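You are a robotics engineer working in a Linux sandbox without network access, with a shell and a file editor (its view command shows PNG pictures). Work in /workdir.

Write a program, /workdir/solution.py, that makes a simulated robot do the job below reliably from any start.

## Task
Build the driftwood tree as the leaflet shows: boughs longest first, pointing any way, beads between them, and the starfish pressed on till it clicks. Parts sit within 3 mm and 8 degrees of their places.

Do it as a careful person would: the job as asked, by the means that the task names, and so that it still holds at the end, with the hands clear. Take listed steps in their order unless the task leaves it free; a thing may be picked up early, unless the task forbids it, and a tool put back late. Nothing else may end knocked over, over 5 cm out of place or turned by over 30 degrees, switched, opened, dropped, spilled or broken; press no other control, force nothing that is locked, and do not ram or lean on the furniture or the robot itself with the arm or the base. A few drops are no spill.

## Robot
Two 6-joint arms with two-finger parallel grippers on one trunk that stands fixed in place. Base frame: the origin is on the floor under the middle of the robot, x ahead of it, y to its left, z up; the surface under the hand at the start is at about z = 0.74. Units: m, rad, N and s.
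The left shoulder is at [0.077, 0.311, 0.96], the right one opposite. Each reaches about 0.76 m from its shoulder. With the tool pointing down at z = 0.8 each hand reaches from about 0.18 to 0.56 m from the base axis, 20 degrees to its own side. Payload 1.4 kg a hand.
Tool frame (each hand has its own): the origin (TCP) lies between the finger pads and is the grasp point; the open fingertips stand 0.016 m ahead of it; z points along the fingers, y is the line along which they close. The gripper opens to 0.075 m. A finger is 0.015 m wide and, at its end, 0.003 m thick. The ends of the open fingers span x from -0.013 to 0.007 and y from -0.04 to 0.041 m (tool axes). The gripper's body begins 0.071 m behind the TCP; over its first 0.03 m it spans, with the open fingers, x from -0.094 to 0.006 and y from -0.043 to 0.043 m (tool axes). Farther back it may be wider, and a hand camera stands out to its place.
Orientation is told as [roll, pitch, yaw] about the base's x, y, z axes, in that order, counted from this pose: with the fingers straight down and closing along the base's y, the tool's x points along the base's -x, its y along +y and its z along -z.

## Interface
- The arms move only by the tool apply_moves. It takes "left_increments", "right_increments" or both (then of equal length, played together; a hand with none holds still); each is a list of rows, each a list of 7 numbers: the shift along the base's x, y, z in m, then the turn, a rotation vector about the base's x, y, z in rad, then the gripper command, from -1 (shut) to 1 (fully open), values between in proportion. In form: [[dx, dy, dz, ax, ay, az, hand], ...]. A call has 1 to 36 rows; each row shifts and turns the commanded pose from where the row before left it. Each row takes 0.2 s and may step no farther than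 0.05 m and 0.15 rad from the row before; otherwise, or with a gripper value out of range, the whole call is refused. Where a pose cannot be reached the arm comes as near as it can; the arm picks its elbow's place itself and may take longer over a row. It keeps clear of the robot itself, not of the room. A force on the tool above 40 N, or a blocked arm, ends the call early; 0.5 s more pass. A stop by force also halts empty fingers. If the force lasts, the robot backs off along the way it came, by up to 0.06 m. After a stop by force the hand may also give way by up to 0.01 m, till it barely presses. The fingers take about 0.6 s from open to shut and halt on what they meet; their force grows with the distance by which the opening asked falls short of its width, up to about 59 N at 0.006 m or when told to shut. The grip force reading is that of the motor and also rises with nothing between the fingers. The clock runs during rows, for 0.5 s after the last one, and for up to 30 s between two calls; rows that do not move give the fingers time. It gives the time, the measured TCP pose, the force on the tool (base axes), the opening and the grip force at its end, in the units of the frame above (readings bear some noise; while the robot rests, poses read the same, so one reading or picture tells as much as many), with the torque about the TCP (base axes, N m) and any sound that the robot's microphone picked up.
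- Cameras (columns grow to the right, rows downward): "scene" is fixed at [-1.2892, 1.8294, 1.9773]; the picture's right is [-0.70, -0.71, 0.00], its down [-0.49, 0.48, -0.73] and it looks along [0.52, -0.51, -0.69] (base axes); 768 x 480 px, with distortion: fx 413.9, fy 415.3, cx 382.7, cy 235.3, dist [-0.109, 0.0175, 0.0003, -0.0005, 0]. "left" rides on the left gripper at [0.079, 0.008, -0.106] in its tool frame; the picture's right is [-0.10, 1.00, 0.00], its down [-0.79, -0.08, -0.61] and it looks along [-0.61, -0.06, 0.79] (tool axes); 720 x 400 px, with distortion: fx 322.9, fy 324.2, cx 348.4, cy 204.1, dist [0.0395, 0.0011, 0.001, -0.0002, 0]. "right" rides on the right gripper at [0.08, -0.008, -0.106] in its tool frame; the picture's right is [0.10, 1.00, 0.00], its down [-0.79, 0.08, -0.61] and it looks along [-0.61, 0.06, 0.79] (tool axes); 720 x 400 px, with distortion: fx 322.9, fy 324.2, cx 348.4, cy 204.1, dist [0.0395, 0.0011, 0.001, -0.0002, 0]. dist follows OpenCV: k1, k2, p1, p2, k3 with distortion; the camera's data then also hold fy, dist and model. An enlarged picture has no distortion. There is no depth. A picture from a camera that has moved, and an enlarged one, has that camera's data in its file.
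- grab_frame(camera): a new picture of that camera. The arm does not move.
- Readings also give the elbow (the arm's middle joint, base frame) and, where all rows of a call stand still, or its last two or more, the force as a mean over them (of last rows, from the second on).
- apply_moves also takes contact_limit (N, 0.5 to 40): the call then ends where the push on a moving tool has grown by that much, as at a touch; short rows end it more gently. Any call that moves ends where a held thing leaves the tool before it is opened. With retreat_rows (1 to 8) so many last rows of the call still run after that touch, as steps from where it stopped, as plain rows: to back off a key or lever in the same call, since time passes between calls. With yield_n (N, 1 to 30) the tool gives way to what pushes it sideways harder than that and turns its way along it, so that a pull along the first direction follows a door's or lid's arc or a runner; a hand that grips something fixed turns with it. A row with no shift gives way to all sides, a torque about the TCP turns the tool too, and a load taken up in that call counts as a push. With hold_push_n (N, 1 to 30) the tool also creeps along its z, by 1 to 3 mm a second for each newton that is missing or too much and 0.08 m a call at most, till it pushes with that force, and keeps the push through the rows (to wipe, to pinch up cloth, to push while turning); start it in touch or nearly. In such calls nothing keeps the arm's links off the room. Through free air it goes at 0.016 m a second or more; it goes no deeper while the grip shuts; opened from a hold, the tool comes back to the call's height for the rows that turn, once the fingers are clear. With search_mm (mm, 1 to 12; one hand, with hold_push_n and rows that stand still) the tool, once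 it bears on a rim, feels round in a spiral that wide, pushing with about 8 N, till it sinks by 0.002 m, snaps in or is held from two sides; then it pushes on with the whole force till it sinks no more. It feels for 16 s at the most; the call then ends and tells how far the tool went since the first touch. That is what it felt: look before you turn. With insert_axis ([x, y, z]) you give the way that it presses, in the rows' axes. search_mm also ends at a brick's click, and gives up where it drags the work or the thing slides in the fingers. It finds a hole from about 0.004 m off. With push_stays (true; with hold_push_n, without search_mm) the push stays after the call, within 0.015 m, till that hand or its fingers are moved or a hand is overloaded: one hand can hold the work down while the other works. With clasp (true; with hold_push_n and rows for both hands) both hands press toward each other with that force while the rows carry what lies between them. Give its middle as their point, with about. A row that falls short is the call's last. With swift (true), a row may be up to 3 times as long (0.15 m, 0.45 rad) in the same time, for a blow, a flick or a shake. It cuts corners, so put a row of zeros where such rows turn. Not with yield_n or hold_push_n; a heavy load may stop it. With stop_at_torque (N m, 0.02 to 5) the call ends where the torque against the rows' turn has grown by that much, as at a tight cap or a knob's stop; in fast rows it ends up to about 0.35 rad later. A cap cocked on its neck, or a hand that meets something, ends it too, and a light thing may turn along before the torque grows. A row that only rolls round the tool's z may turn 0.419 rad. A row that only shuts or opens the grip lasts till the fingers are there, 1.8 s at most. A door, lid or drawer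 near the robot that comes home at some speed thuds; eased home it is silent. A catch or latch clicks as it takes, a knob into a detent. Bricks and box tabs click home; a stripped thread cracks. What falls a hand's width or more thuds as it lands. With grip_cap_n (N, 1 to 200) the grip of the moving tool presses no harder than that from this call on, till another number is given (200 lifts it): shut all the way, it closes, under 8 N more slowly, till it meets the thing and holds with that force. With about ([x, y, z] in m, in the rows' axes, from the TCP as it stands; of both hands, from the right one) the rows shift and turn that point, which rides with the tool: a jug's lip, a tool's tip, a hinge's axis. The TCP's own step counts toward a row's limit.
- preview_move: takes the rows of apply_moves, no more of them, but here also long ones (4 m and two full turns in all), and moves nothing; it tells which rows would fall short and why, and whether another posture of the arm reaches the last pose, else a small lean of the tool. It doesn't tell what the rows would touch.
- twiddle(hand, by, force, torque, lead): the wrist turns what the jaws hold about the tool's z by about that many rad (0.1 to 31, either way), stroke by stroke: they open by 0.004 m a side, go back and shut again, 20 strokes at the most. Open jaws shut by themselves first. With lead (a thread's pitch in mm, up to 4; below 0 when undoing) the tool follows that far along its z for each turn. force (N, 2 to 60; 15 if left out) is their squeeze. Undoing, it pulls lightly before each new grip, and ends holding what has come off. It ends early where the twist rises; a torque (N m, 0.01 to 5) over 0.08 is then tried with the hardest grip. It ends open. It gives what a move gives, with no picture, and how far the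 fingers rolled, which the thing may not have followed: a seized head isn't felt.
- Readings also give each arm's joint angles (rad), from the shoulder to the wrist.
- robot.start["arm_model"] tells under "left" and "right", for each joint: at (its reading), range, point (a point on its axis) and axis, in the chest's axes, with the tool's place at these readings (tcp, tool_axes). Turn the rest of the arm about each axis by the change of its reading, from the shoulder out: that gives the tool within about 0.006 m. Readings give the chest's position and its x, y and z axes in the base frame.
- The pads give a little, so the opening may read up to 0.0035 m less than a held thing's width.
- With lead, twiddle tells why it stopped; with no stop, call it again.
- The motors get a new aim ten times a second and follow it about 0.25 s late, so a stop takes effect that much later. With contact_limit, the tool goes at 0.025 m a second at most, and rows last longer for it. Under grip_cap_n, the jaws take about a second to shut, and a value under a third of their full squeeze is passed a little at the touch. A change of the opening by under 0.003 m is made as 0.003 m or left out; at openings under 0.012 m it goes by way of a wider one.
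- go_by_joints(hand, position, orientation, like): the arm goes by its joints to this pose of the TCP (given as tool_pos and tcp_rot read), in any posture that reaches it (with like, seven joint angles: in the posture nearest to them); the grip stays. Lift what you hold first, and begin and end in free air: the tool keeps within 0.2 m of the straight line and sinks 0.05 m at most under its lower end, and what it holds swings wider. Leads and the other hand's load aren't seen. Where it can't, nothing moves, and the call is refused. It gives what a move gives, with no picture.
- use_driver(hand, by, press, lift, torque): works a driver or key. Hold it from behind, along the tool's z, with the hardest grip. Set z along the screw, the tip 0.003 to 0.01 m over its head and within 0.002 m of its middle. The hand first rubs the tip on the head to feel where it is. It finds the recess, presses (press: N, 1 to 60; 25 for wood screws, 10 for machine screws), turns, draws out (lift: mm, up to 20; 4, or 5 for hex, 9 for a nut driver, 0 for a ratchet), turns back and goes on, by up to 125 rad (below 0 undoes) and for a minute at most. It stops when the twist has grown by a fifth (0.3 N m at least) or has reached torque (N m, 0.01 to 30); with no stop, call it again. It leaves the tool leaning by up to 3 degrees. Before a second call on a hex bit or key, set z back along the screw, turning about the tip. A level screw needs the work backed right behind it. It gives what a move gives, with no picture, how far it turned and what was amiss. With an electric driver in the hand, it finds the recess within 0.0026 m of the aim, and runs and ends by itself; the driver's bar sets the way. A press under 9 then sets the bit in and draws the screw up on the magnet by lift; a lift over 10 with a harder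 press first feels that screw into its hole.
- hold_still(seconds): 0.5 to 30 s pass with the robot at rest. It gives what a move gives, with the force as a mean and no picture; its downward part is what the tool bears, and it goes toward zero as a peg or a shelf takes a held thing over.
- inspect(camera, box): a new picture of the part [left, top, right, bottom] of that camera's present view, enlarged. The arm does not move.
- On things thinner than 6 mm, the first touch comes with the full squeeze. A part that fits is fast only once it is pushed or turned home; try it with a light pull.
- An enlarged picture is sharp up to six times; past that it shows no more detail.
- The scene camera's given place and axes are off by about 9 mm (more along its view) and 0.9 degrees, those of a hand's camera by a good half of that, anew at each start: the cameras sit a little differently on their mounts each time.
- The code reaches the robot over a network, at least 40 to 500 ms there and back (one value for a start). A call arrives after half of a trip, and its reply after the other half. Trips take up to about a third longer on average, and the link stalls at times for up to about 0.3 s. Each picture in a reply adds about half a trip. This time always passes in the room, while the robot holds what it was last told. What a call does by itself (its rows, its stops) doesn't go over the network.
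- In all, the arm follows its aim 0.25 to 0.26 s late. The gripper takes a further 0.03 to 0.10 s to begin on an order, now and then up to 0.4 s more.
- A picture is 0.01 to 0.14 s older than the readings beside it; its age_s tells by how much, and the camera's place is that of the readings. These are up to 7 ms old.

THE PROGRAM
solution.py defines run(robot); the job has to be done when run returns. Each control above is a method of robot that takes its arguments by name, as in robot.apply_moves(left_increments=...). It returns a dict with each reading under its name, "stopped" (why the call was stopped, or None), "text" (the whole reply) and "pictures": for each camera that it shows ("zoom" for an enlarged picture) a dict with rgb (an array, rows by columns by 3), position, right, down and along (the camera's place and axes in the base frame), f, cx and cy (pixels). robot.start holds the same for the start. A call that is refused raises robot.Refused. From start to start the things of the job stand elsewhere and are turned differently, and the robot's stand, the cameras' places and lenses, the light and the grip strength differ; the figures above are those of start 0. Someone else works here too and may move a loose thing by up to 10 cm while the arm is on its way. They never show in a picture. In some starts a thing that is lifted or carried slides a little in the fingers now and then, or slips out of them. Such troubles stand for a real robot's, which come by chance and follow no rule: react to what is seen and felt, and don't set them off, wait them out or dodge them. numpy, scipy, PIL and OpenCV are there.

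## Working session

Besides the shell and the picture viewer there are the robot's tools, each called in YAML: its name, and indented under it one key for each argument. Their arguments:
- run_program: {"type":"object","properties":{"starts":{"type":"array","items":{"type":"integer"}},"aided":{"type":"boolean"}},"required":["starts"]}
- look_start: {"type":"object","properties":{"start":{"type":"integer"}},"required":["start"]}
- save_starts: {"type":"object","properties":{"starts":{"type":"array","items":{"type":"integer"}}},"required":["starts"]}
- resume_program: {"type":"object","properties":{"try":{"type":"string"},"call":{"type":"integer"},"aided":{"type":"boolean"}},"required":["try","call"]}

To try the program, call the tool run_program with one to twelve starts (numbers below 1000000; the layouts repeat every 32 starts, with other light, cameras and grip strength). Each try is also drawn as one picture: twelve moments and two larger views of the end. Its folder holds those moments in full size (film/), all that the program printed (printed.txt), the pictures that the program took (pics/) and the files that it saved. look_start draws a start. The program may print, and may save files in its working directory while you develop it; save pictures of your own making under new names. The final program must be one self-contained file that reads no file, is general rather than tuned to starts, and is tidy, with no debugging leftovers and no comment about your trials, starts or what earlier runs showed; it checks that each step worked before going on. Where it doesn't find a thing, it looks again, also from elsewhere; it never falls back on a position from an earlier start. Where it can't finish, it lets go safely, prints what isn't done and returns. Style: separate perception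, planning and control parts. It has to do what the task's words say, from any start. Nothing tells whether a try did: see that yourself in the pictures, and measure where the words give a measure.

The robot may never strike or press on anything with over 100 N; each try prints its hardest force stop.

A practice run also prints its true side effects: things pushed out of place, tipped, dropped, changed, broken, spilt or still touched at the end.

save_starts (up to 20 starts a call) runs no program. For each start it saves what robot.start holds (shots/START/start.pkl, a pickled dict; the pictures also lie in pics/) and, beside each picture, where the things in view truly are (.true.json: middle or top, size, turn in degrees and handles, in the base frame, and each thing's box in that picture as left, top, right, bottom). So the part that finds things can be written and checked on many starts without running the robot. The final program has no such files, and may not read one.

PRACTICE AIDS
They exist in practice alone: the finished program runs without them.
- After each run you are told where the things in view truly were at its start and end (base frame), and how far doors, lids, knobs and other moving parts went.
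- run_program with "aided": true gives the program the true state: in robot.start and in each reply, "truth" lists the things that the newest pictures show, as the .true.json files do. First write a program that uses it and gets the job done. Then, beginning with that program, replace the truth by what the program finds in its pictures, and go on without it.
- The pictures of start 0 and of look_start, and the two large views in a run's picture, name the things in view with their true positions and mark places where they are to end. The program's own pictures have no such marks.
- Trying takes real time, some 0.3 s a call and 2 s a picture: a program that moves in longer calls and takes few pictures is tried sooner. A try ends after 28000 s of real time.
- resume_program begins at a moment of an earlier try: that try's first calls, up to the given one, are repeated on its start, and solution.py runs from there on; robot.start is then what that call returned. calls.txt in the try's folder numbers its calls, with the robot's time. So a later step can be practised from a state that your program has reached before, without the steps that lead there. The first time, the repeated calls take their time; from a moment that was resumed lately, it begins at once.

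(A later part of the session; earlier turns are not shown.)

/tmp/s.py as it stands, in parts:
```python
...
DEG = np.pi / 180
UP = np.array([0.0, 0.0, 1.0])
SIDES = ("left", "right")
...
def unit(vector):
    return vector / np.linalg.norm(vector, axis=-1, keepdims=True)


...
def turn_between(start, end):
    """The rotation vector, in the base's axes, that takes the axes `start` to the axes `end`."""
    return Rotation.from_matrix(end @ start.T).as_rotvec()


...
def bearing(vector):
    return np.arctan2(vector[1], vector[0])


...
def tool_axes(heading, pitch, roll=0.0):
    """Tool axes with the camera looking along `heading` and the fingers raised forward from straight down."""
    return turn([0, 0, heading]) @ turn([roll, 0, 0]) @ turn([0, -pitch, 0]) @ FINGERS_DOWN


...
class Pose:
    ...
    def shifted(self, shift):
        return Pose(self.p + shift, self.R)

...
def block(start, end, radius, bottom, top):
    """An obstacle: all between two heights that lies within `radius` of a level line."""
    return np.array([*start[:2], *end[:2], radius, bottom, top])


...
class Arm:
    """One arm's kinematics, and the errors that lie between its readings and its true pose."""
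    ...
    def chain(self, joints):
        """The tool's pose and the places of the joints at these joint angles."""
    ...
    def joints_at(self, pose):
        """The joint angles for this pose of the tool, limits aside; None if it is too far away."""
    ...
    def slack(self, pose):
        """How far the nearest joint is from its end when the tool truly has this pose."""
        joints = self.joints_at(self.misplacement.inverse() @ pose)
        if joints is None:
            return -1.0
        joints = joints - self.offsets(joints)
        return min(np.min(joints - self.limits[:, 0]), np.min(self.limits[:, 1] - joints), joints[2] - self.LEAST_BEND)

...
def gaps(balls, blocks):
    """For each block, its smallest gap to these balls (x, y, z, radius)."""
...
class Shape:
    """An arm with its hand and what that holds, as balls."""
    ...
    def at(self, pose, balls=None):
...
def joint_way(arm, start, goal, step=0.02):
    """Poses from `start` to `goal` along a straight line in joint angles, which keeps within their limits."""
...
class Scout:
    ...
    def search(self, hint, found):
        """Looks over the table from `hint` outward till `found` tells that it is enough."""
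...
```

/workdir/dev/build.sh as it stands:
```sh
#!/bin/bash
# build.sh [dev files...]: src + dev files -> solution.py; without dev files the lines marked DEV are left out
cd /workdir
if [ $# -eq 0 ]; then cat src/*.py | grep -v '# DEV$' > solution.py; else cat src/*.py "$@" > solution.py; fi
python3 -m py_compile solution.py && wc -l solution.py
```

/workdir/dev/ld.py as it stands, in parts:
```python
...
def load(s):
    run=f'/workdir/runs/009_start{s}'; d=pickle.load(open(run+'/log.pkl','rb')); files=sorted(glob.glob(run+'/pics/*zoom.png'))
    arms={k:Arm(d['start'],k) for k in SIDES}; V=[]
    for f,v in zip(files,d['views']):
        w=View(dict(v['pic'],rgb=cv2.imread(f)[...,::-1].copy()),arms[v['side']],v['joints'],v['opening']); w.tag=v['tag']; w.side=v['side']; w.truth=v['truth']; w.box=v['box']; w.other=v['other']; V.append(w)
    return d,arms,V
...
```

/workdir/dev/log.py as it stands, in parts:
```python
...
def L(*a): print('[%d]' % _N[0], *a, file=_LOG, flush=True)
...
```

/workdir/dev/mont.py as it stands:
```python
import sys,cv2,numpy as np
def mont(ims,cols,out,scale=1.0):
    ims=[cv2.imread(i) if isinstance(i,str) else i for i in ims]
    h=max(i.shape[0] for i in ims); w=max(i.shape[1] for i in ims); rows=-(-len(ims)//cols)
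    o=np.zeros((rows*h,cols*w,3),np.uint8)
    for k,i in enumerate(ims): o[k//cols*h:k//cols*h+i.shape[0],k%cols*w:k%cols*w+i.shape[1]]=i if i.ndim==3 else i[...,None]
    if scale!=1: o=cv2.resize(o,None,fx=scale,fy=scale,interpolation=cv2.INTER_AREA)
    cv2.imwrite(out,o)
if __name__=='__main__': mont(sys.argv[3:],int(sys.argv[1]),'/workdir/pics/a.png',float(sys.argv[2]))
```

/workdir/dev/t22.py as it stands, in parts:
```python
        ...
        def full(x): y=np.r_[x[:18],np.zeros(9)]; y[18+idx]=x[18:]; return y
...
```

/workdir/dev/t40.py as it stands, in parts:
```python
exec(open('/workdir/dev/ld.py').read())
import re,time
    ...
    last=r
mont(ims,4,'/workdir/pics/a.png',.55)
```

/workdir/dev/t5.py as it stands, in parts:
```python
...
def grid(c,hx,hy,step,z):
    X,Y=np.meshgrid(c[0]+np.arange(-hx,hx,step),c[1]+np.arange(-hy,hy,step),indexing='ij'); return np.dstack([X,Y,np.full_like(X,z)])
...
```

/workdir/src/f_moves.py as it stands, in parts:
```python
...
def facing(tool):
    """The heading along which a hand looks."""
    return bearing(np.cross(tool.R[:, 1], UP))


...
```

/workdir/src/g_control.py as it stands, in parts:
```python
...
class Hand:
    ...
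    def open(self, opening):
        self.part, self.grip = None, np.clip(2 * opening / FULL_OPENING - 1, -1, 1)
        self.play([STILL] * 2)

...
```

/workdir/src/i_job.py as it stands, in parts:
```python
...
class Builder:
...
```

```bash
cd /workdir; cat src/b_views.py
```

```text
# ======================================================================================
# Perception: pictures, and what is found in them
# ======================================================================================

def blurred(image, sigma):
    return cv2.GaussianBlur(image, (0, 0), sigma)


def peak_offset(values):
    """Where the parabola through three neighbouring values peaks, counted from the middle one."""
    before, middle, after = values
    return float(np.clip((after - before) / max(2 * (2 * middle - before - after), 1e-9), -0.5, 0.5))


def finger_outline(opening, sense):
    """The corners of one finger in the tool's frame."""
    end, root = FINGERTIP[2], FINGERTIP[2] - FINGER_LENGTH
    points = np.array([[x, y, end] for x in (0.005, -0.006) for y in (0.0, 0.003)]
                      + [[x, y, root] for x in (0.008, -0.078) for y in (0.0, 0.031)])
    return (points + [0, opening / 2, 0]) * [1, sense, 1]


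class View:
    """An undistorted picture of a hand's camera, with the best estimate of where it was taken from."""

    def __init__(self, picture, arm, joints, opening):
        self.rgb = np.asarray(picture["rgb"])
        self.f, self.centre = picture["f"], np.array([picture["cx"], picture["cy"]])
        self.arm, self.joints, self.opening = arm, joints, opening
        self.reading = picture_pose(picture) @ arm.told_mount.inverse()
        self.update()

    def update(self):
        self.tool = self.arm.true_pose(self.reading, self.joints)
        self.camera = self.tool @ self.arm.mount

    def project(self, points):
        local = self.camera.local(points)
        return local[..., :2] / np.maximum(local[..., 2:], 1e-3) * self.f + self.centre

    def rays(self, pixels):
        flat = (np.asarray(pixels, float) - self.centre) / self.f
        return unit(np.concatenate([flat, np.ones_like(flat[..., :1])], -1)) @ self.camera.R.T

    def on_plane(self, pixels, point, normal=UP):
        rays = self.rays(pixels)
        return self.camera.p + rays * ((point - self.camera.p) @ normal / (rays @ normal))[..., None]

    def grain(self, point, normal=UP):
        """The length of a pixel, the long way, on a surface through `point`."""
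        sight = point - self.camera.p
        return (sight @ sight) / max(abs(sight @ normal), 1e-6) / self.f

    def tones(self):
        """The logarithms of the colours, whose differences do not depend on the exposure."""
        return np.log(self.rgb.astype(np.float32) + 8)

    def covered(self, solids):
        """Which pixels these convex solids, each given by its corners, take up."""
        mask = np.zeros(self.rgb.shape[:2], np.uint8)
        for solid in solids:
            outline = cv2.convexHull(np.clip(self.project(solid), -3e4, 3e4).round().astype(np.int32))
            cv2.fillConvexPoly(mask, outline, 1)
        return mask > 0

    def own_hand(self):
        body = corners(np.array([-0.043, 0, -0.09]), [0.052, 0.075, 0.021])
        return [self.tool @ solid for solid in (finger_outline(self.opening, 1), finger_outline(self.opening, -1), body)]


class Sheet:
    """A view redrawn to scale on a rectangle in space, whose rows follow one another along `down`."""

    def __init__(self, view, centre, down, right, half, step, hidden=None):
        self.centre, self.down, self.right, self.step = centre, down, right, step
        self.middle = np.round(np.array(half) / step).astype(int)
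        self.u, self.v = (np.arange(-count, count + 1) * step for count in self.middle)
        self.points = centre + self.u[:, None, None] * down + self.v[None, :, None] * right
        pixels = view.project(self.points).astype(np.float32)
        tones, excess = view.tones(), step * view.f / np.linalg.norm(centre - view.camera.p)
        self.tones = cv2.remap(blurred(tones, 0.4 * excess) if excess > 1.5 else tones, pixels, None,
                               cv2.INTER_LINEAR, borderMode=cv2.BORDER_REPLICATE)
        clear = ~view.covered(view.own_hand() if hidden is None else hidden)
        self.seen = cv2.remap(clear.astype(np.uint8), pixels, None, cv2.INTER_NEAREST) > 0

    @staticmethod
    def flat(view, centre, half, step, heading=0.0, hidden=None):
        return Sheet(view, centre, level(heading), level(heading + np.pi / 2), half, step, hidden)

    def place(self, row, column):
        return self.centre + ((row - self.middle[0]) * self.down + (column - self.middle[1]) * self.right) * self.step

    def well_seen(self, margin):
        """Where all within `margin` is in plain sight."""
        return cv2.distanceTransform(np.pad(self.seen, 1).astype(np.uint8), cv2.DIST_L2, 3)[1:-1, 1:-1] * self.step > margin

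    def peaks(self, response, threshold, spacing):
        """The local maxima of a response, as (row, column) between the pixels."""
        highest = ndimage.maximum_filter(response, int(spacing / self.step) | 1)
        found = np.argwhere(((response == highest) & (response > threshold))[1:-1, 1:-1]) + 1
        return [(i + peak_offset(response[i - 1:i + 2, j]), j + peak_offset(response[i, j - 1:j + 2])) for i, j in found]


def find_fingertips(views):
    """The pixels of the two open fingertips in whole pictures taken before different backgrounds."""
    tones = [blurred(view.tones(), 0.5) for view in views]
    warmth = [1.4 * image[..., 0] - image[..., 2] - 0.4 * np.median(image[:len(image) // 3, :, 0]) for image in tones]
    backdrop = np.max(warmth, 0).astype(np.float32)
    view, zoom, tips = views[0], 4, []
    for sense in (-1, 1):
        expected = view.project(view.tool @ (FINGERTIP + [0, sense * view.opening / 2, 0])).round().astype(int)
        left, top = expected - [45, 65]
        window = cv2.resize(backdrop[top:top + 150, left:left + 90], None, fx=zoom, fy=zoom, interpolation=cv2.INTER_CUBIC)
        dark = window < (np.percentile(window[-10 * zoom:], 30) + np.median(window[:50 * zoom])) / 2
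        labels = cv2.connectedComponents(dark.astype(np.uint8))[1]
        rooted = labels[-1][labels[-1] > 0]
        if not len(rooted):
            raise Setback("a fingertip is not to be seen")
        rows, columns = np.nonzero(labels == np.bincount(rooted).argmax())
        end = rows < rows.min() + 2 * zoom
        tips.append((np.array([columns[end].mean(), rows.min() - 0.5]) + 0.5) / zoom - 0.5 + [left, top])
    return np.array(tips)


def find_stone(views):
    """The middle of the stand's stone: a grey patch with warm-coloured table all round it."""
    step, scores = 0.004, []
    radius = np.hypot(*np.mgrid[-25:26, -25:26]) * step
    for view in views:
        sheet = Sheet.flat(view, np.array([0.45, 0.0, STONE_Z - 0.01]), (0.32, 0.55), step)
        seen = sheet.seen.astype(np.float32)
        warmth = (sheet.tones[..., 0] - sheet.tones[..., 2]) * seen
        means, shares = [], []
        for area in (radius < 0.055, (radius > 0.082) & (radius < 0.1)):
            kernel = (area / area.sum()).astype(np.float32)
            shares.append(cv2.filter2D(seen, -1, kernel, borderType=cv2.BORDER_CONSTANT))
            means.append(cv2.filter2D(warmth, -1, kernel, borderType=cv2.BORDER_CONSTANT) / np.maximum(shares[-1], 1e-3))
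        scores.append(np.where(np.minimum(*shares) > 0.55, means[1] - means[0], 0.0))
    scores = np.array(scores)
    score = blurred(scores.sum(0) / (np.count_nonzero(scores, axis=0) + 1), 2)
    best = np.unravel_index(score.argmax(), score.shape)
    return sheet.place(*best) if score[best] > 0.12 else None


@dataclass(eq=False)
class Mark:
    """The hole of a bead or of a bough, as one view shows it. A spot that may be one has no kind."""
    view: View
    pixel: np.ndarray
    kind: str

    def place(self, floor=BOARD_Z):
        return self.view.on_plane(self.pixel, UP * (floor + height_of(self.kind)))

    def miss(self, points):
        """How far its line of sight passes from these points."""
        return np.linalg.norm(np.cross(self.view.rays(self.pixel), points - self.view.camera.p), axis=-1)


def height_of(kind):
    return {"bough": BOUGH_HEIGHT, "rod": ROD_TOP - BOARD_Z}.get(kind, BEAD_HEIGHT)


def brightness(tones):
    """What is overexposed is brighter than it shows."""
    return tones.max(2) + np.interp(tones.min(2), np.log([200, 263]), [0, 0.3]).astype(np.float32)


def hole_response(sheet):
    """How much darker each spot is than the darkest point of a hole's rim round it."""
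    value = blurred(brightness(sheet.tones), 0.0013 / sheet.step)
    rim = [np.round(level(angle)[:2] * 0.0065 / sheet.step).astype(int) for angle in np.arange(12) * 30 * DEG]
    response = np.min([np.roll(value, shift, (0, 1)) for shift in rim], 0) - value
    return np.where(sheet.well_seen(0.008), response, 0)


def hole_middle(sheet, row, column):
    """The middle of the dark spot at this pixel."""
    reach = int(0.0075 / sheet.step)
    i, j = int(round(row)), int(round(column))
    value = brightness(sheet.tones[i - reach:i + reach + 1, j - reach:j + reach + 1])
    offsets = np.mgrid[-reach:reach + 1, -reach:reach + 1]
    radius = np.hypot(*offsets) * sheet.step
    rim, pit = np.percentile(value[radius > 0.0055], 30), np.percentile(value[radius < 0.003], 70)
    weight = np.clip((rim - value) / max(rim - pit, 0.05) * 2 - 0.5, 0, 1) * (radius < 0.006) + 1e-9
    return sheet.place(*(np.array([i, j]) + (offsets * weight).sum((1, 2)) / weight.sum()))


def kind_at(view, place, darkness):
    """What lies round a spot that is so dark: a bead of some colour or a bough. None unless that is plain to see."""
    sheet = Sheet.flat(view, place, (0.032, 0.032), 0.001)
    radius = np.hypot(*np.meshgrid(sheet.u, sheet.v))
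    rim = sheet.tones[(radius > 0.0055) & (radius < 0.0085)]
    red, green, blue = own = np.median(rim, 0)
    if red - green < -0.16:
        return "green" if green - blue > 0.1 else "teal"
    far, near = sheet.seen & (radius > 0.024), sheet.well_seen(0.002) & (radius > 0.008) & (radius < 0.024)
    if far.sum() < 400 or near.sum() < 700:
        return None
    ground = np.median(sheet.tones[far], 0)
    if red - blue > ground[0] - ground[2]:
        return None
    along, across = np.gradient(blurred(sheet.tones.mean(2), 1.0))
    edges = (along + 1j * across)[near]
    straightness = abs(np.sum(edges ** 2)) / np.sum(abs(edges) ** 2)
    if straightness > 0.6:
        return "bough" if darkness > 0.38 and own.mean() < ground.mean() + 0.3 else None
    is_even = np.ptp(np.percentile(rim.mean(1), [10, 90])) < 0.15
    return "white" if is_even and own.mean() > ground.mean() and red - blue < 0.15 else None


def find_marks(view, centre=WORK_MIDDLE, half=WORK_HALF):
    sheet = Sheet.flat(view, np.array([*centre[:2], BOARD_Z + BOUGH_HEIGHT]), half, 0.001)
    response, marks = hole_response(sheet), []
    for row, column in sheet.peaks(response, 0.09, 0.02):
        place, darkness = hole_middle(sheet, row, column), response[round(row), round(column)]
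        if unit(view.camera.p - place)[2] > np.sin(22 * DEG) and view.grain(place) < 0.0028:
            marks.append(Mark(view, view.project(place), kind_at(view, place, darkness) if darkness > 0.22 else None))
    return marks


class RodSight:
    """The rod's two edges as one view shows them between two heights, sought within `reach` of `guess`."""

    STEP = 0.0002

    def __init__(self, view, guess, low, high, reach, hidden=None):
        self.view, self.high = view, high
        self.sight = unit((guess - view.camera.p) * [1, 1, 0])
        self.right = np.cross(self.sight, UP)
        self.top = np.array([guess[0], guess[1], high])
        sheet = Sheet(view, self.top - UP * (high - low) / 2, -UP, self.right, ((high - low) / 2, reach + 0.008), self.STEP, hidden)
        edges, seen = self._edges(sheet, 0.001)[::5], sheet.well_seen(0.0006)[::5]
        drops = (sheet.u[::5] - sheet.u[0]) / self.STEP
        leans = np.arange(-4, 5) * 0.3 * DEG
        scores = []
        for lean in leans:
            columns = np.clip(np.arange(len(sheet.v)) + np.round(lean * drops).astype(int)[:, None], 0, len(sheet.v) - 1)
            weights = np.take_along_axis(seen, columns, 1)
            profile = (np.take_along_axis(edges, columns, 1) * weights).sum(0) / (weights.sum(0) + 4)
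            scores.append(self._paired(profile) * (1 - 0.1 * (lean / leans[-1]) ** 2))
        scores = np.where(abs(sheet.v) <= reach, scores, 0)
        row, column = np.unravel_index(scores.argmax(), scores.shape)
        self.offsets, self.scores = sheet.v, scores.max(0)
        self.score, self.lean = scores[row, column], leans[row]
        self.offset = sheet.v[column] + self.STEP * (peak_offset(scores[row, column - 1:column + 2]) if self.score > 0 else 0)

    @staticmethod
    def _edges(sheet, smoothing):
        slope = np.gradient(cv2.GaussianBlur(sheet.tones, (0, 0), sigmaX=0.8, sigmaY=smoothing / sheet.step), axis=1)
        colour = slope[..., 0] - slope[..., 2]
        strength = np.hypot(slope.mean(2), 1.5 * colour)
        return strength / (strength + 0.04)

    def _paired(self, edges):
        """How strong the weaker of two edges a rod's width apart is, less what lies outside them."""
        inner, outer = round(ROD_RADIUS / self.STEP), round((ROD_RADIUS + 0.0014) / self.STEP)
        sides = [np.roll(edges, sense * inner, -1) - 0.6 * np.roll(edges, sense * outer, -1) for sense in (1, -1)]
        return 0.6 * np.minimum(*sides) + 0.2 * sum(sides)

    @property
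    def found(self):
        return self.score > 0.2

    def point(self, height):
        """Where the rod's axis seems to be at this height."""
        return self.top + self.right * (self.offset + self.lean * (self.high - height)) + UP * (height - self.high)

    def foot(self, low):
        """The height down to which the rod is bare, sought above `low`."""
        half = (self.high - low) / 2
        sheet = Sheet(self.view, self.point(low + half), unit(self.right * self.lean - UP), self.right, (half, 0.006), self.STEP)
        paired = self._paired(self._edges(sheet, 0.0006))[:, sheet.middle[1] - 1:sheet.middle[1] + 2].max(1)
        return self.high - self.STEP * np.cumsum(paired - 0.4 * self.score).argmax()


def bough_heading(views, hole):
    """Roughly the way that a bough's edges and grain run near its hole."""
    total = 0j
    for view in views:
        sheet = Sheet.flat(view, hole, (0.035, 0.035), 0.001)
        along, across = np.gradient(blurred(sheet.tones.mean(2), 1.2))
        radius = np.hypot(*np.meshgrid(sheet.u, sheet.v))
        total += np.sum((along + 1j * across)[sheet.well_seen(0.003) & (radius > 0.007) & (radius < 0.03)] ** 2)
    return wrap(np.angle(total) / 2 + np.pi / 2, np.pi)


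def bough_reaches(view, hole, heading, others):
    """How far a bough reaches from its hole, for each end in sight. It is streaked, and greyer than the ground."""
    sheet = Sheet.flat(view, hole, (0.125, 0.03), 0.001, heading)
    seen = sheet.well_seen(0.0015)
    for other in others:
        seen &= np.linalg.norm((sheet.points - other)[..., :2], axis=2) > BEAD_RADIUS + 0.004
    band = abs(sheet.v) < 0.019
    usable = seen[:, band].mean(1) > 0.85
    middle = usable & (abs(sheet.u) < 0.028) & (abs(sheet.u) > 0.006)
    if middle.sum() < 15:
        return []
    slope = np.gradient(cv2.GaussianBlur(sheet.tones.mean(2), (0, 0), sigmaX=0.8, sigmaY=1.5), axis=1)
    slope = np.where(seen, slope, 0)[:, band]
    streaks = np.minimum(np.maximum(slope, 0).sum(1), np.maximum(-slope, 0).sum(1))
    warmth = cv2.blur(sheet.tones[..., 0] - sheet.tones[..., 2], (9, 3))
    grey = np.minimum(warmth[:, :10].max(1), warmth[:, -10:].max(1)) - warmth[:, abs(sheet.v) < 0.01].min(1)
    grey_share = np.clip((np.median(grey[middle]) - 0.06) * 5, 0, 0.5)
    profile = ((1 - grey_share) * np.clip(streaks / np.median(streaks[middle]), 0, 1)
               + grey_share * np.clip(grey / max(np.median(grey[middle]), 0.05), 0, 1))
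    evidence, eye, reaches = np.where(usable, profile - 0.48, -0.01), view.camera.p - hole, []
    for sense in (1, -1):
        outward = slice(sheet.middle[0], None, sense)
        end = int(np.cumsum(evidence[outward]).argmax())
        if 25 < end < 118 and usable[outward][end - 4:end + 7].all():
            reach, toward = end * sheet.step, sense * eye @ level(heading)
            reaches.append(reach + 0.0015 - max(toward - reach, 0) * 0.6 * BOUGH_HEIGHT / eye[2])
    return reaches
```

```bash
cd /workdir; cat > dev/e19.py <<'EOF'

def dev_run(robot):
    b=Builder(robot); h=b.crew.hands[0]; out=[]
    def prev(hand,poses):
        here=hand.reading; rows=[]
        for p in poses:
            rows.append([*map(float,p.p-here.p),*map(float,turn_between(here.R,p.R)),1.0]); here=p
        r=robot.preview_move(**{hand.side+'_increments':rows})
        return r
    for x,y,hd,pt in ((0.302,0.413,20,37),(0.29,0.08,-45,37),(0.25,0.2,0,37)):
        R=tool_axes(hd*DEG,pt*DEG)
        r=prev(h,[Pose(np.array([x,y,z]),R) for z in (0.95,0.9,0.87,0.84,0.81,0.78,0.75,0.78,0.9)])
        L({k:v for k,v in r.items() if k not in ('pictures',)})
EOF
dev/build.sh dev/e19.py dev/log.py
```

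```text
2169 solution.py
```

run_program:
  starts: [0]

```text
start 0: the program ran to its end; ended at 1 s after 3 calls; force stops 0; side effects: none; picture: runs/034_start0/film.png
truly, at the start (base frame, m): driftwood bough middle [0.532, -0.185, 0.755], turned 5.0 degrees; teal glass bead middle [0.513, 0.291, 0.754], turned -92.0 degrees; driftwood bough middle [0.524, 0.464, 0.755], turned -4.0 degrees; teal glass bead middle [0.454, -0.132, 0.754], turned -87.0 degrees; driftwood bough middle [0.547, 0.348, 0.755], turned -1.0 degrees; teal glass bead middle [0.432, 0.41, 0.754], turned -92.0 degrees; driftwood bough middle [0.562, -0.068, 0.755], turned 5.0 degrees; green glass bead middle [0.441, -0.075, 0.754], turned -87.0 degrees; driftwood bough middle [0.574, -0.125, 0.755], turned 1.0 degrees; green glass bead middle [0.426, 0.352, 0.754], turned -92.0 degrees; driftwood bough middle [0.577, 0.404, 0.755], turned -1.0 degrees; white glass bead middle [0.487, 0.408, 0.754], turned -92.0 degrees; driftwood bough middle [0.585, -0.009, 0.755], turned 5.0 degrees; white glass bead middle [0.459, 0.289, 0.754], turned -12.0 degrees; driftwood bough middle [0.59, 0.288, 0.755], turned -4.0 degrees; starfish topper middle [0.43, -0.014, 0.756], turned -100.0 degrees
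truly, at the end (base frame, m): driftwood bough middle [0.532, -0.185, 0.755], turned 5.0 degrees; teal glass bead middle [0.513, 0.291, 0.754], turned -92.0 degrees; driftwood bough middle [0.524, 0.464, 0.755], turned -4.0 degrees; teal glass bead middle [0.454, -0.132, 0.754], turned -87.0 degrees; driftwood bough middle [0.547, 0.348, 0.755], turned -1.0 degrees; teal glass bead middle [0.432, 0.41, 0.754], turned -92.0 degrees; driftwood bough middle [0.562, -0.068, 0.755], turned 5.0 degrees; green glass bead middle [0.441, -0.075, 0.754], turned -87.0 degrees; driftwood bough middle [0.574, -0.125, 0.755], turned 1.0 degrees; green glass bead middle [0.426, 0.352, 0.754], turned -92.0 degrees; driftwood bough middle [0.577, 0.404, 0.755], turned -1.0 degrees; white glass bead middle [0.487, 0.408, 0.754], turned -92.0 degrees; driftwood bough middle [0.585, -0.009, 0.755], turned 5.0 degrees; white glass bead middle [0.459, 0.289, 0.754], turned -12.0 degrees; driftwood bough middle [0.59, 0.288, 0.755], turned -4.0 degrees; starfish topper middle [0.43, -0.014, 0.756], turned -100.0 degrees
```

```bash
cd /workdir; cut -c1-2200 runs/034_start0/log.txt
```

```text
[1] {'stopped': None, 'text': "left hand would fall short: row 5, 6, 7, 8, 9 (row 5: the arm would meet the robot's body; short by 0.015 m and 0.0 rad; another posture of the arm reaches the last pose)", 'left hand would fall short': "row 5, 6, 7, 8, 9 (row 5: the arm would meet the robot's body; short by 0.015 m and 0.0 rad; another posture of the arm reaches the last pose)"}
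[2] {'stopped': None, 'text': 'every row is in reach', 'every row is in reach': ''}
[3] {'stopped': None, 'text': "left hand would fall short: row 5, 6, 7, 8, 9 (row 5: the arm would meet the robot's body; short by 0.03 m and 0.0 rad; another posture of the arm reaches the last pose)", 'left hand would fall short': "row 5, 6, 7, 8, 9 (row 5: the arm would meet the robot's body; short by 0.03 m and 0.0 rad; another posture of the arm reaches the last pose)"}
[3] cpu 0.05016986000000001
```

```bash
cd /workdir; cat > dev/e19.py <<'EOF'

def dev_run(robot):
    import re
    b=Builder(robot); out=[]; rng=np.random.default_rng(0)
    def prev(hand,poses):
        here=hand.reading; rows=[]
        for p in poses:
            rows.append([*map(float,p.p-here.p),*map(float,turn_between(here.R,p.R)),1.0]); here=p
        return robot.preview_move(**{hand.side+'_increments':rows})['text']
    n=0
    while n<700:
        h=b.crew.hands[int(n>=550)]; s=1 if h.side=='left' else -1
        y=rng.uniform(-0.2,0.58)*s; x=rng.uniform(0.2,0.36)
        hd=bearing(np.array([x,y,0])-h.arm.shoulder)+rng.uniform(-55,55)*DEG; pt=rng.choice([rng.uniform(0,45),rng.uniform(0,100)])*DEG; R=tool_axes(hd,pt)
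        if n%2: poses=[Pose(np.array([x,y,z]),R) for z in np.arange(1.05,0.745,-0.01)]
        else:
            z=rng.uniform(0.75,0.95); d=unit((np.array([x,y,0])-h.arm.shoulder)*[1,1,0]) if rng.random()<.5 else np.array([1.,0,0])
            poses=[Pose(np.array([x,y,z])+d*k,R) for k in np.arange(0.16,-0.08,-0.008)]
        while poses and h.arm.slack(poses[0])<3*DEG: poses.pop(0)
        k=next((i for i,p in enumerate(poses) if h.arm.slack(p)<2*DEG),len(poses)); poses=poses[:k]
        if len(poses)<6: continue
        lead=joint_way(h.arm,h.reading,poses[0].shifted(UP*0.0),0.25)[:-1][-4:]
        poses=poses[:36-len(lead)]
        try: t=prev(h,lead+poses)
        except robot.Refused as e: t='REFUSED '+str(e)
        out.append((h.side,len(lead),[(p.p,p.R) for p in poses],t)); n+=1
    pickle.dump(out,open('map.pkl','wb'))
EOF
dev/build.sh dev/e19.py dev/log.py
```

```text
2183 solution.py
```

run_program:
  starts: [0]

```text
start 0: the program ran to its end; ended at 120 s after 700 calls; force stops 0; side effects: none; picture: runs/035_start0/film.png
truly, at the start (base frame, m): driftwood bough middle [0.532, -0.185, 0.755], turned 5.0 degrees; teal glass bead middle [0.513, 0.291, 0.754], turned -92.0 degrees; driftwood bough middle [0.524, 0.464, 0.755], turned -4.0 degrees; teal glass bead middle [0.454, -0.132, 0.754], turned -87.0 degrees; driftwood bough middle [0.547, 0.348, 0.755], turned -1.0 degrees; teal glass bead middle [0.432, 0.41, 0.754], turned -92.0 degrees; driftwood bough middle [0.562, -0.068, 0.755], turned 5.0 degrees; green glass bead middle [0.441, -0.075, 0.754], turned -87.0 degrees; driftwood bough middle [0.574, -0.125, 0.755], turned 1.0 degrees; green glass bead middle [0.426, 0.352, 0.754], turned -92.0 degrees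; driftwood bough middle [0.577, 0.404, 0.755], turned -1.0 degrees; white glass bead middle [0.487, 0.408, 0.754], turned -92.0 degrees; driftwood bough middle [0.585, -0.009, 0.755], turned 5.0 degrees; white glass bead middle [0.459, 0.289, 0.754], turned -12.0 degrees; driftwood bough middle [0.59, 0.288, 0.755], turned -4.0 degrees; starfish topper middle [0.43, -0.014, 0.756], turned -100.0 degrees
truly, at the end (base frame, m): driftwood bough middle [0.532, -0.185, 0.755], turned 5.0 degrees; teal glass bead middle [0.513, 0.291, 0.754], turned -92.0 degrees; driftwood bough middle [0.524, 0.464, 0.755], turned -4.0 degrees; teal glass bead middle [0.454, -0.132, 0.754], turned -87.0 degrees; driftwood bough middle [0.547, 0.348, 0.755], turned -1.0 degrees; teal glass bead middle [0.432, 0.41, 0.754], turned -92.0 degrees; driftwood bough middle [0.562, -0.068, 0.755], turned 5.0 degrees; green glass bead middle [0.441, -0.075, 0.754], turned -87.0 degrees; driftwood bough middle [0.574, -0.125, 0.755], turned 1.0 degrees; green glass bead middle [0.426, 0.352, 0.754], turned -92.0 degrees; driftwood bough middle [0.577, 0.404, 0.755], turned -1.0 degrees; white glass bead middle [0.487, 0.408, 0.754], turned -92.0 degrees; driftwood bough middle [0.585, -0.009, 0.755], turned 5.0 degrees; white glass bead middle [0.459, 0.289, 0.754], turned -12.0 degrees; driftwood bough middle [0.59, 0.288, 0.755], turned -4.0 degrees; starfish topper middle [0.43, -0.014, 0.756], turned -100.0 degrees
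```

```bash
cd /workdir; cat dev/ld.py; cat > dev/t41.py <<'EOF'
import pickle,re,collections,numpy as np
exec(open('/workdir/dev/ld.py').read())
out=pickle.load(open('runs/035_start0/map.pkl','rb'))
st=pickle.load(open('shots/0/start.pkl','rb'))
arms={s:Arm(st,s) for s in SIDES}
c=collections.Counter(); D=[]
for side,nl,poses,t in out:
    m=re.search(r'\(row (\d+): ([^;]*);',t)
    why=m.group(2) if m else t[:30]; row=int(m.group(1))-1-nl if m else len(poses)
    c[why,row<0,row==0]+=1
    D.append((side,[Pose(*p) for p in poses],row,why))
print(c)
import matplotlib; matplotlib.use('Agg'); import matplotlib.pyplot as plt
fig,ax=plt.subplots(2,3,figsize=(18,11))
for side,poses,row,why in D:
    if row<1: continue
    a=arms[side]; s=np.array([1,1 if side=='left' else -1,1])
    hit='body' in why
    if not hit and row<len(poses): continue
    p=poses[min(row,len(poses)-1)]
    cam=(p@a.told_mount.p)*s; wr=a.chain(a.joints_at(p))[1]
    for k,q in enumerate((cam,wr[3]*s,wr[5]*s)):
        ax[0,k].scatter(q[1],q[0],c=[q[2]] if hit else 'k',s=25 if hit else 3,vmin=0.75,vmax=1.1,cmap='jet',marker='o' if side=='left' else 'x')
        ax[1,k].scatter(q[1],q[2],c=[q[0]] if hit else 'k',s=25 if hit else 3,vmin=0.0,vmax=0.3,cmap='jet',marker='o' if side=='left' else 'x')
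for a in ax.flat: a.grid(); a.set_aspect('equal')
plt.tight_layout(); plt.savefig('pics/a.png',dpi=85)
pickle.dump([(s,[(p.p,p.R) for p in ps],r,w) for s,ps,r,w in D],open('dev/map.pkl','wb'))
EOF
python3 dev/t41.py
```

```text
import pickle,glob,sys,os
sys.path.insert(0,'/workdir/dev')
for _f in sorted(glob.glob('/workdir/src/*.py')): exec(compile(open(_f).read(),_f,'exec'))
from mont import mont
np.set_printoptions(linewidth=200,suppress=True,precision=4)
STARTS=[0,2,3,4,5,6,9,11,14,16,17,19]
def load(s):
    run=f'/workdir/runs/009_start{s}'; d=pickle.load(open(run+'/log.pkl','rb')); files=sorted(glob.glob(run+'/pics/*zoom.png'))
    arms={k:Arm(d['start'],k) for k in SIDES}; V=[]
    for f,v in zip(files,d['views']):
        w=View(dict(v['pic'],rgb=cv2.imread(f)[...,::-1].copy()),arms[v['side']],v['joints'],v['opening']); w.tag=v['tag']; w.side=v['side']; w.truth=v['truth']; w.box=v['box']; w.other=v['other']; V.append(w)
    return d,arms,V
def bgr(v): return np.ascontiguousarray(v.rgb[...,::-1])
def loadgt(s):
    d,arms,V=load(s); G=pickle.load(open('/workdir/dev/gtcal.pkl','rb'))
    for k in SIDES: arms[k].errors=np.r_[G[s,k],np.zeros(len(arms[k].errors)-12)]
    for v in V: v.update()
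    return d,arms,V
def runload(run,final=True):
    run=run if '/' in run else '/workdir/runs/'+run
    d=pickle.load(open(run+'/log.pkl','rb')); files=sorted(glob.glob(run+'/pics/*zoom.png'),key=lambda f:int(os.path.basename(f).split('_')[0]))[-len(d['views']):]
    arms={k:Arm(d['start'],k) for k in SIDES}; V=[]
    for v in d['views']:
        if final and len(v['errors'])==len(Arm.ERROR_SPREAD): arms[v['side']].errors=v['errors'].copy()
    for i,(f,v) in enumerate(zip(files,d['views'])):
        w=View(dict(v['pic'],rgb=cv2.imread(f)[...,::-1].copy()),arms[v['side']],v['joints'],v['opening']); w.n=i
        for k in('who','side','truth','call','points'): setattr(w,k,v[k])
        V.append(w)
    return d,arms,V
def dot(im,p,c=(0,0,255),r=3,t=None):
    q=tuple(int(round(x)) for x in np.clip(p,-1e4,1e4)); cv2.circle(im,q,r,c,1)
    if t: cv2.putText(im,str(t),(q[0]+6,q[1]-4),0,.45,c,1)

import types
_m = types.ModuleType('sol'); sys.modules['sol'] = _m
for _k, _v in list(globals().items()):
    if isinstance(_v, type): setattr(_m, _k, _v)
def views(run):
    """views of a run, with the errors as they were at the end"""
    run=run if '/' in run else '/workdir/runs/'+run
    d=pickle.load(open(run+'/log.pkl','rb')); files=sorted(glob.glob(run+'/pics/*zoom.png'),key=lambda f:int(os.path.basename(f).split('_')[0]))[-len(d['views']):]; V=[]
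    for i,(f,v) in enumerate(zip(files,d['views'])):
        w=View(dict(v['pic'],rgb=cv2.imread(f)[...,::-1].copy()),v['arm'],v['joints'],v['opening']); w.n=i
        for k in v:
            if k not in ('pic','arm','joints','opening'): setattr(w,k,v[k])
        V.append(w)
    return V
def state(path):
    u = pickle.Unpickler(open(path if path[0]=='/' else '/workdir/runs/'+path, 'rb')); u.persistent_load = lambda k: None
    return u.load()
Counter({('every row is in reach', False, False): 357, ("the arm would meet the robot's body", False, False): 210, ('the arm would meet the other arm', False, True): 113, ('the arm would meet the other arm', False, False): 12, ('the arm would meet the other arm', True, False): 8})Traceback (most recent call last):
  File "/workdir/dev/t41.py", line 13, in <module>
    import matplotlib; matplotlib.use('Agg'); import matplotlib.pyplot as plt
    ^^^^^^^^^^^^^^^^^
ModuleNotFoundError: No module named 'matplotlib'
```

```bash
cd /workdir; python3 - <<'EOF'
s=open('dev/t41.py').read()
i=s.index('import matplotlib')
s=s[:i]+'''pickle.dump([(s,[(p.p,p.R) for p in ps],r,w) for s,ps,r,w in D],open('dev/map.pkl','wb'))
def jet(t): return tuple(int(v) for v in cv2.applyColorMap(np.uint8([[np.clip(t,0,1)*255]]),cv2.COLORMAP_JET)[0,0])
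ims=[[np.full((400,800,3),255,np.uint8) for _ in range(2)] for _ in range(2)]
for r in ims:
    for j,im in enumerate(r):
        for y in np.arange(-2,7): cv2.line(im,(int((y*.1+.2)*1000),0),(int((y*.1+.2)*1000),400),(220,220,220)); cv2.putText(im,'%.1f'%(y*.1),(int((y*.1+.2)*1000),395),0,.4,(0,0,0))
        for k in range(5): cv2.line(im,(0,400-100*k),(800,400-100*k),(220,220,220)); cv2.putText(im,'%.1f'%(k*.1+(.75 if j else 0)),(0,400-100*k+12),0,.4,(0,0,0))
for side,poses,row,why in D:
    if row<1: continue
    a=arms[side]; s=np.array([1,1 if side=='left' else -1,1])
    hit='body' in why
    if not hit and row<len(poses): continue
    p=poses[min(row,len(poses)-1)]
    cam=(p@a.told_mount.p)*s; wr=a.chain(a.joints_at(p))[1]
    for k,q in enumerate((cam,wr[4]*s)):
        cv2.circle(ims[k][0],(int((q[1]+.2)*1000),int(400-q[0]*1000)),4 if hit else 1,jet((q[2]-.75)/.35) if hit else (0,0,0),-1 if side=='left' else 1)
        cv2.circle(ims[k][1],(int((q[1]+.2)*1000),int(400-(q[2]-.75)*1000)),4 if hit else 1,jet(q[0]/.3) if hit else (0,0,0),-1 if side=='left' else 1)
cv2.imwrite('pics/a.png',np.vstack([np.hstack(r) for r in ims]))
'''
open('dev/t41.py','w').write(s)
EOF
python3 dev/t41.py
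```

```text
Counter({('every row is in reach', False, False): 357, ("the arm would meet the robot's body", False, False): 210, ('the arm would meet the other arm', False, True): 113, ('the arm would meet the other arm', False, False): 12, ('the arm would meet the other arm', True, False): 8})
```

View /workdir/pics/a.png

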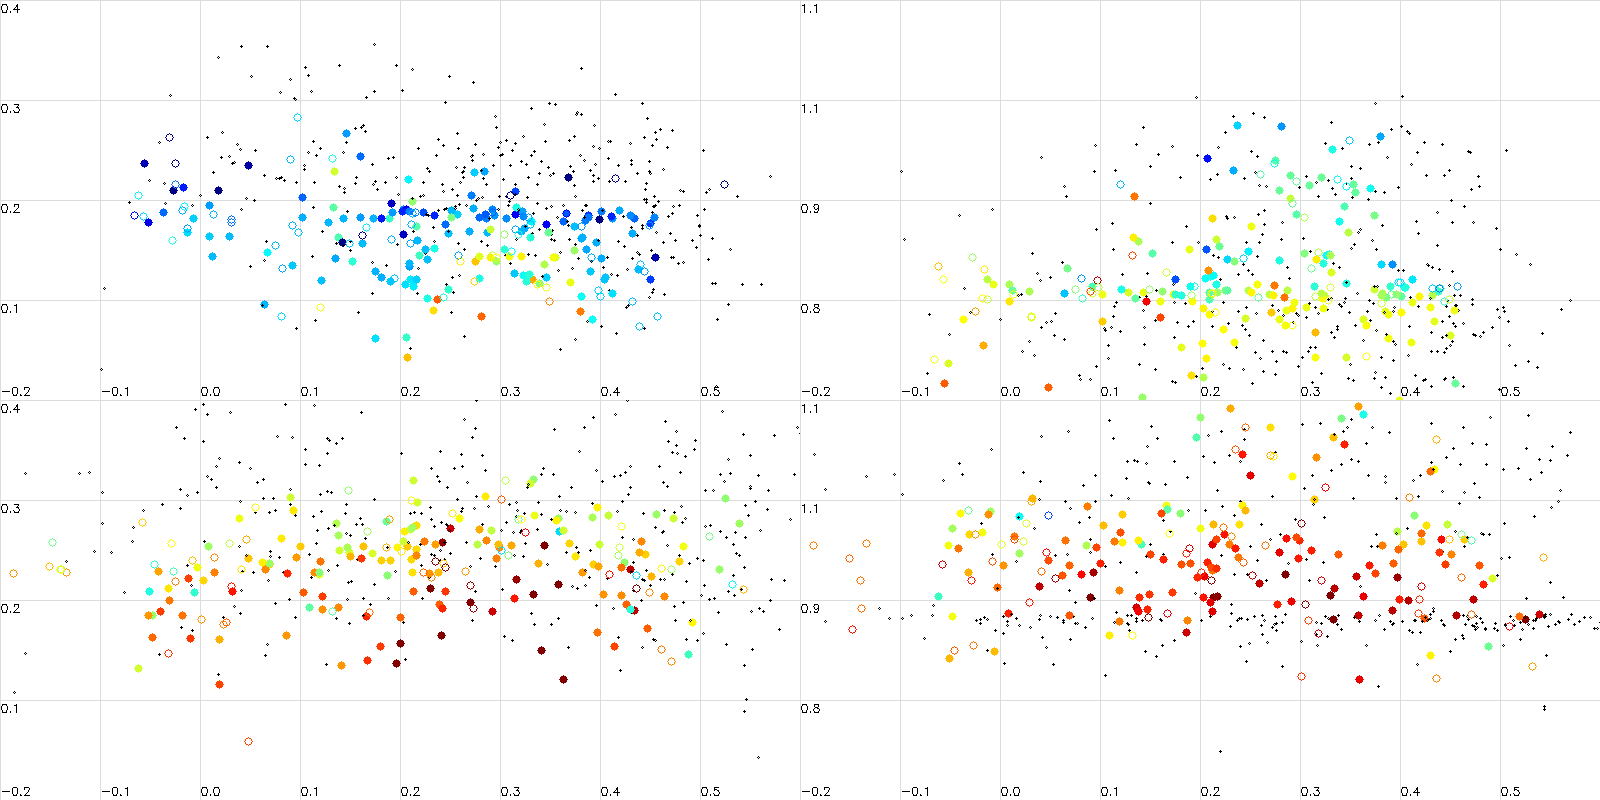

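```bash
cd /workdir; ls runs/035_start0 runs/035_start0/film | head -30; python3 - <<'EOF'
import cv2,glob
f=sorted(glob.glob('/workdir/runs/035_start0/film/*'))
im=cv2.imread(f[0]); print(im.shape)
cv2.imwrite('/workdir/pics/a.png',cv2.resize(im,None,fx=1.5,fy=1.5))
EOF
```

```text
runs/035_start0:
calls.txt
film
film.png
log.pkl
log.txt
map.pkl
pics
printed.txt
solution.py

runs/035_start0/film:
00_0s.png
01_10s.png
02_20s.png
03_36s.png
04_46s.png
05_56s.png
06_66s.png
07_77s.png
08_87s.png
09_102s.png
10_113s.png
11_120s.png
(400, 640, 3)
```

View /workdir/pics/a.png

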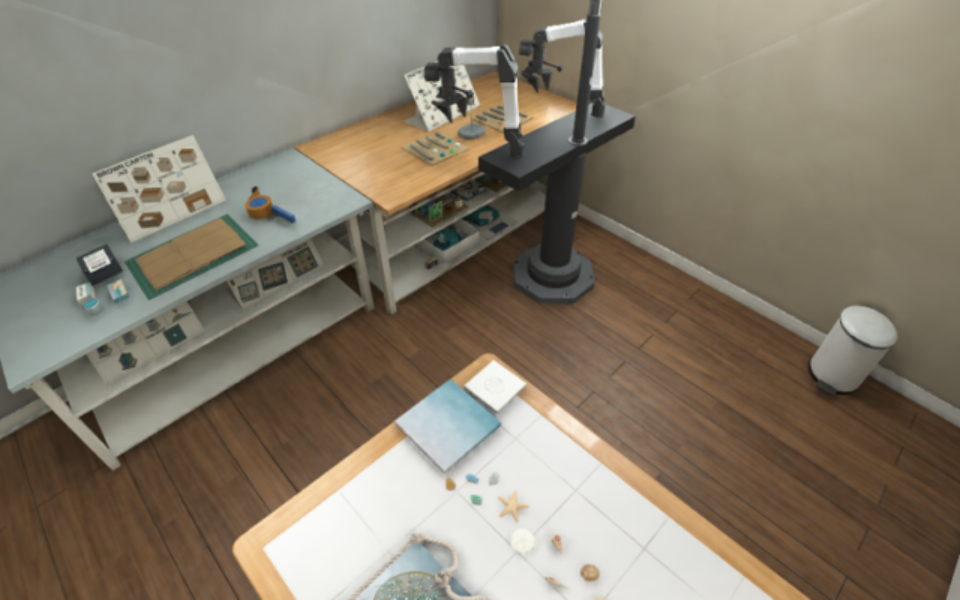

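```bash
cd /workdir; cat > dev/t42.py <<'EOF'
exec(open('/workdir/dev/ld.py').read())
D=[(s,[Pose(*p) for p in ps],r,w) for s,ps,r,w in pickle.load(open('dev/map.pkl','rb'))]
st=pickle.load(open('shots/0/start.pkl','rb')); arms={s:Arm(st,s) for s in SIDES}
print(arms['left'].points, arms['left'].told_mount.p)
def body(P): 
    return [block([P[0]-0.1,-P[1]],[P[0]-0.1,P[1]],0.1,0,P[2]), block([0.077,0.311],[0.077,0.311],P[3],0,P[4]), block([0.077,-0.311],[0.077,-0.311],P[3],0,P[4])]
P=[0.165,0.42,0.84,0.06,1.0]
res=[]
for side,poses,row,why in D:
    if row<1 or 'body' not in why: continue
    a=arms[side]; sh=Shape(a); p=poses[row]; B=sh.at(p); g=gaps(B,body(P)); s=np.array([1,1 if side=='left' else -1,1])
    res.append((g.min(),side[0],g.argmin(),(p.p*s).round(3),((p@a.told_mount.p)*s).round(3),np.degrees(a.joints_at(p)).round(),round(facing(p)/DEG*s[1]),round(np.degrees(np.arccos(-p.R[2,2])))))
res.sort(key=lambda r:-r[0])
print(np.percentile([r[0] for r in res],[0,5,25,50,75,90,100]))
for r in res[:45]: print('%.3f'%r[0],*r[1:])
EOF
python3 dev/t42.py
```

```text
[[0.06   0.3    0.9191]
 [0.0765 0.3112 0.96  ]
 [0.0939 0.3231 1.2232]
 [0.2999 0.4633 1.2622]
 [0.333  0.4859 1.1885]
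 [0.3004 0.4641 1.1529]] [ 0.0796  0.0081 -0.1058]
[-0.0533 -0.0361 -0.0119 -0.005  -0.0004  0.0049  0.018 ]
0.018 r 0 [ 0.38  -0.059  0.784] [ 0.263 -0.031  0.727] [ 63.  51. 125. -65. 142.  16.] -10 78
0.018 r 0 [ 0.295 -0.137  0.77 ] [ 0.237 -0.024  0.729] [ 63.  48. 130. -69.  93.   1.] -59 70
0.017 r 0 [0.176 0.074 0.873] [0.092 0.12  0.966] [ 60.   3. 126.  45.  95.  36.] -24 8
0.014 l 1 [0.191 0.199 0.869] [0.063 0.207 0.901] [ 59. -41. 160.  39. 123.  53.] 0 39
0.014 l 0 [ 0.336 -0.102  0.84 ] [ 0.236 -0.055  0.767] [ 70.  47. 129. -80. 139.   4.] -21 87
0.013 l 0 [0.199 0.112 0.868] [0.152 0.234 0.889] [ 47. -33. 162.   8.  77. -13.] -65 44
0.012 l 0 [0.23  0.214 0.804] [0.116 0.205 0.871] [ 31. -11. 159.  15. 104.  37.] 8 22
0.012 l 0 [0.198 0.009 0.867] [0.193 0.134 0.913] [ 61.  -0. 135.  15.  78. -19.] -84 33
0.010 r 0 [0.343 0.526 0.75 ] [0.216 0.525 0.712] [-56.  47. 151. -76.  42. -25.] 4 69
0.009 l 0 [0.217 0.267 0.812] [0.114 0.213 0.875] [ 20. -23. 163.  23. 109.  49.] 31 25
0.009 l 0 [0.252 0.212 0.884] [0.12  0.211 0.874] [ 52. -45. 167.  16. 134.  38.] 4 58
0.008 l 0 [0.19  0.188 0.84 ] [0.061 0.175 0.871] [ 65. -26. 161.  33. 128.  69.] 9 40
0.008 l 0 [0.23  0.456 0.85 ] [0.107 0.412 0.871] [-53. -29. 165.   4.  70. -23.] 23 44
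0.008 l 0 [0.199 0.126 0.864] [0.185 0.258 0.866] [ 30. -34. 166.   8.  52. -37.] -81 52
0.008 l 0 [0.213 0.085 0.81 ] [0.138 0.153 0.896] [ 54.  10. 135.  23.  93.  16.] -38 12
0.007 r 2 [0.2   0.398 0.775] [0.104 0.4   0.867] [-32.   2. 156.  14.  86. -28.] 3 8
0.007 l 0 [0.229 0.216 0.79 ] [0.12  0.217 0.866] [ 28.  -6. 158.  12.  99.  31.] 4 18
0.007 r 0 [ 0.219 -0.113  0.81 ] [ 0.159 -0.027  0.893] [69. 42. 85. 39. 94. 18.] -51 14
0.006 r 0 [ 0.225 -0.13   0.82 ] [ 0.194 -0.016  0.881] [69. 36. 96. 23. 89. -2.] -71 25
0.005 l 0 [0.206 0.114 0.85 ] [0.144 0.219 0.903] [ 51. -17. 152.  16.  88.  -4.] -56 29
0.005 l 0 [ 0.227 -0.145  0.831] [ 0.213 -0.016  0.804] [ 65.  29. 133. -46.  77.  -6.] -80 65
0.005 l 0 [0.219 0.201 0.83 ] [0.193 0.316 0.891] [ 24. -20. 157.  25.  71. -46.] -73 26
0.005 r 0 [0.235 0.001 0.791] [0.282 0.097 0.87 ] [ 59.  26. 117.  27.  77. -52.] -112 16
0.004 r 0 [ 0.255 -0.145  0.94 ] [ 0.184 -0.056  0.87 ] [ 75.  20. 136. -59. 118.   3.] -47 84
0.004 l 0 [0.206 0.043 0.86 ] [0.229 0.134 0.953] [ 63.  13. 118.  43.  85. -36.] -99 8
0.004 r 0 [0.202 0.042 0.92 ] [0.083 0.081 0.872] [ 90. -10. 152.  -1. 159.  48.] -14 74
0.004 l 0 [0.206 0.101 0.86 ] [0.198 0.213 0.932] [ 52.  -7. 139.  30.  80. -29.] -82 20
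0.004 l 0 [0.203 0.2   0.86 ] [0.171 0.291 0.951] [ 37. -15. 145.  42.  86. -28.] -65 9
0.004 l 0 [0.225 0.019 0.8  ] [0.135 0.092 0.863] [ 62.  16. 132.  10. 101.  25.] -35 25
0.004 r 2 [0.21  0.438 0.79 ] [0.109 0.398 0.867] [-43.  -2. 155.  11.  85. -16.] 26 17
0.004 r 0 [0.245 0.162 0.761] [0.157 0.15  0.86 ] [ 31.  18. 140.  18.  93.  44.] 13 4
0.003 r 2 [0.201 0.417 0.87 ] [0.166 0.305 0.933] [-33. -27. 151.  38. 106.  40.] 76 24
0.003 l 0 [ 0.213 -0.035  0.83 ] [0.148 0.068 0.881] [ 67.  15. 127.   9.  97.  12.] -54 30
0.003 l 0 [ 0.251 -0.119  0.88 ] [ 0.182 -0.007  0.866] [ 69.  16. 130. -25. 102.   8.] -55 59
0.003 l 0 [0.219 0.031 0.82 ] [0.243 0.161 0.832] [ 46.   6. 150. -10.  55. -40.] -97 48
0.002 l 0 [0.237 0.142 0.83 ] [0.118 0.19  0.864] [ 51. -17. 161.   2. 109.  26.] -19 38
0.002 l 0 [0.22 0.09 0.82] [0.221 0.208 0.88 ] [ 48.   0. 145.  14.  74. -35.] -86 26
0.002 r 0 [0.287 0.063 0.816] [0.168 0.098 0.863] [ 52.  11. 136.   7. 110.  35.] -13 32
0.002 l 0 [0.212 0.144 0.807] [0.174 0.217 0.911] [ 47.  11. 135.  32.  90.  -9.] -56 1
0.002 r 0 [0.222 0.21  0.83 ] [0.176 0.331 0.862] [ 12. -29. 165.  18.  60. -47.] -66 39
0.002 l 1 [0.203 0.237 0.99 ] [0.083 0.282 1.023] [ 29. -54. 137.  59.  98.  10.] -17 39
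0.001 r 0 [ 0.212 -0.038  0.835] [0.241 0.09  0.858] [ 58.  13. 133.  -1.  63. -33.] -99 43
0.001 l 0 [0.202 0.312 0.83 ] [0.149 0.375 0.934] [  6. -12. 151.  40.  89. -39.] -44 1
0.001 l 0 [0.211 0.043 0.83 ] [0.163 0.138 0.909] [ 60.  10. 129.  24.  90.   1.] -59 17
0.001 l 0 [0.245 0.366 0.83 ] [0.122 0.406 0.862] [-36. -26. 165.  14.  61. -43.] -14 39
```

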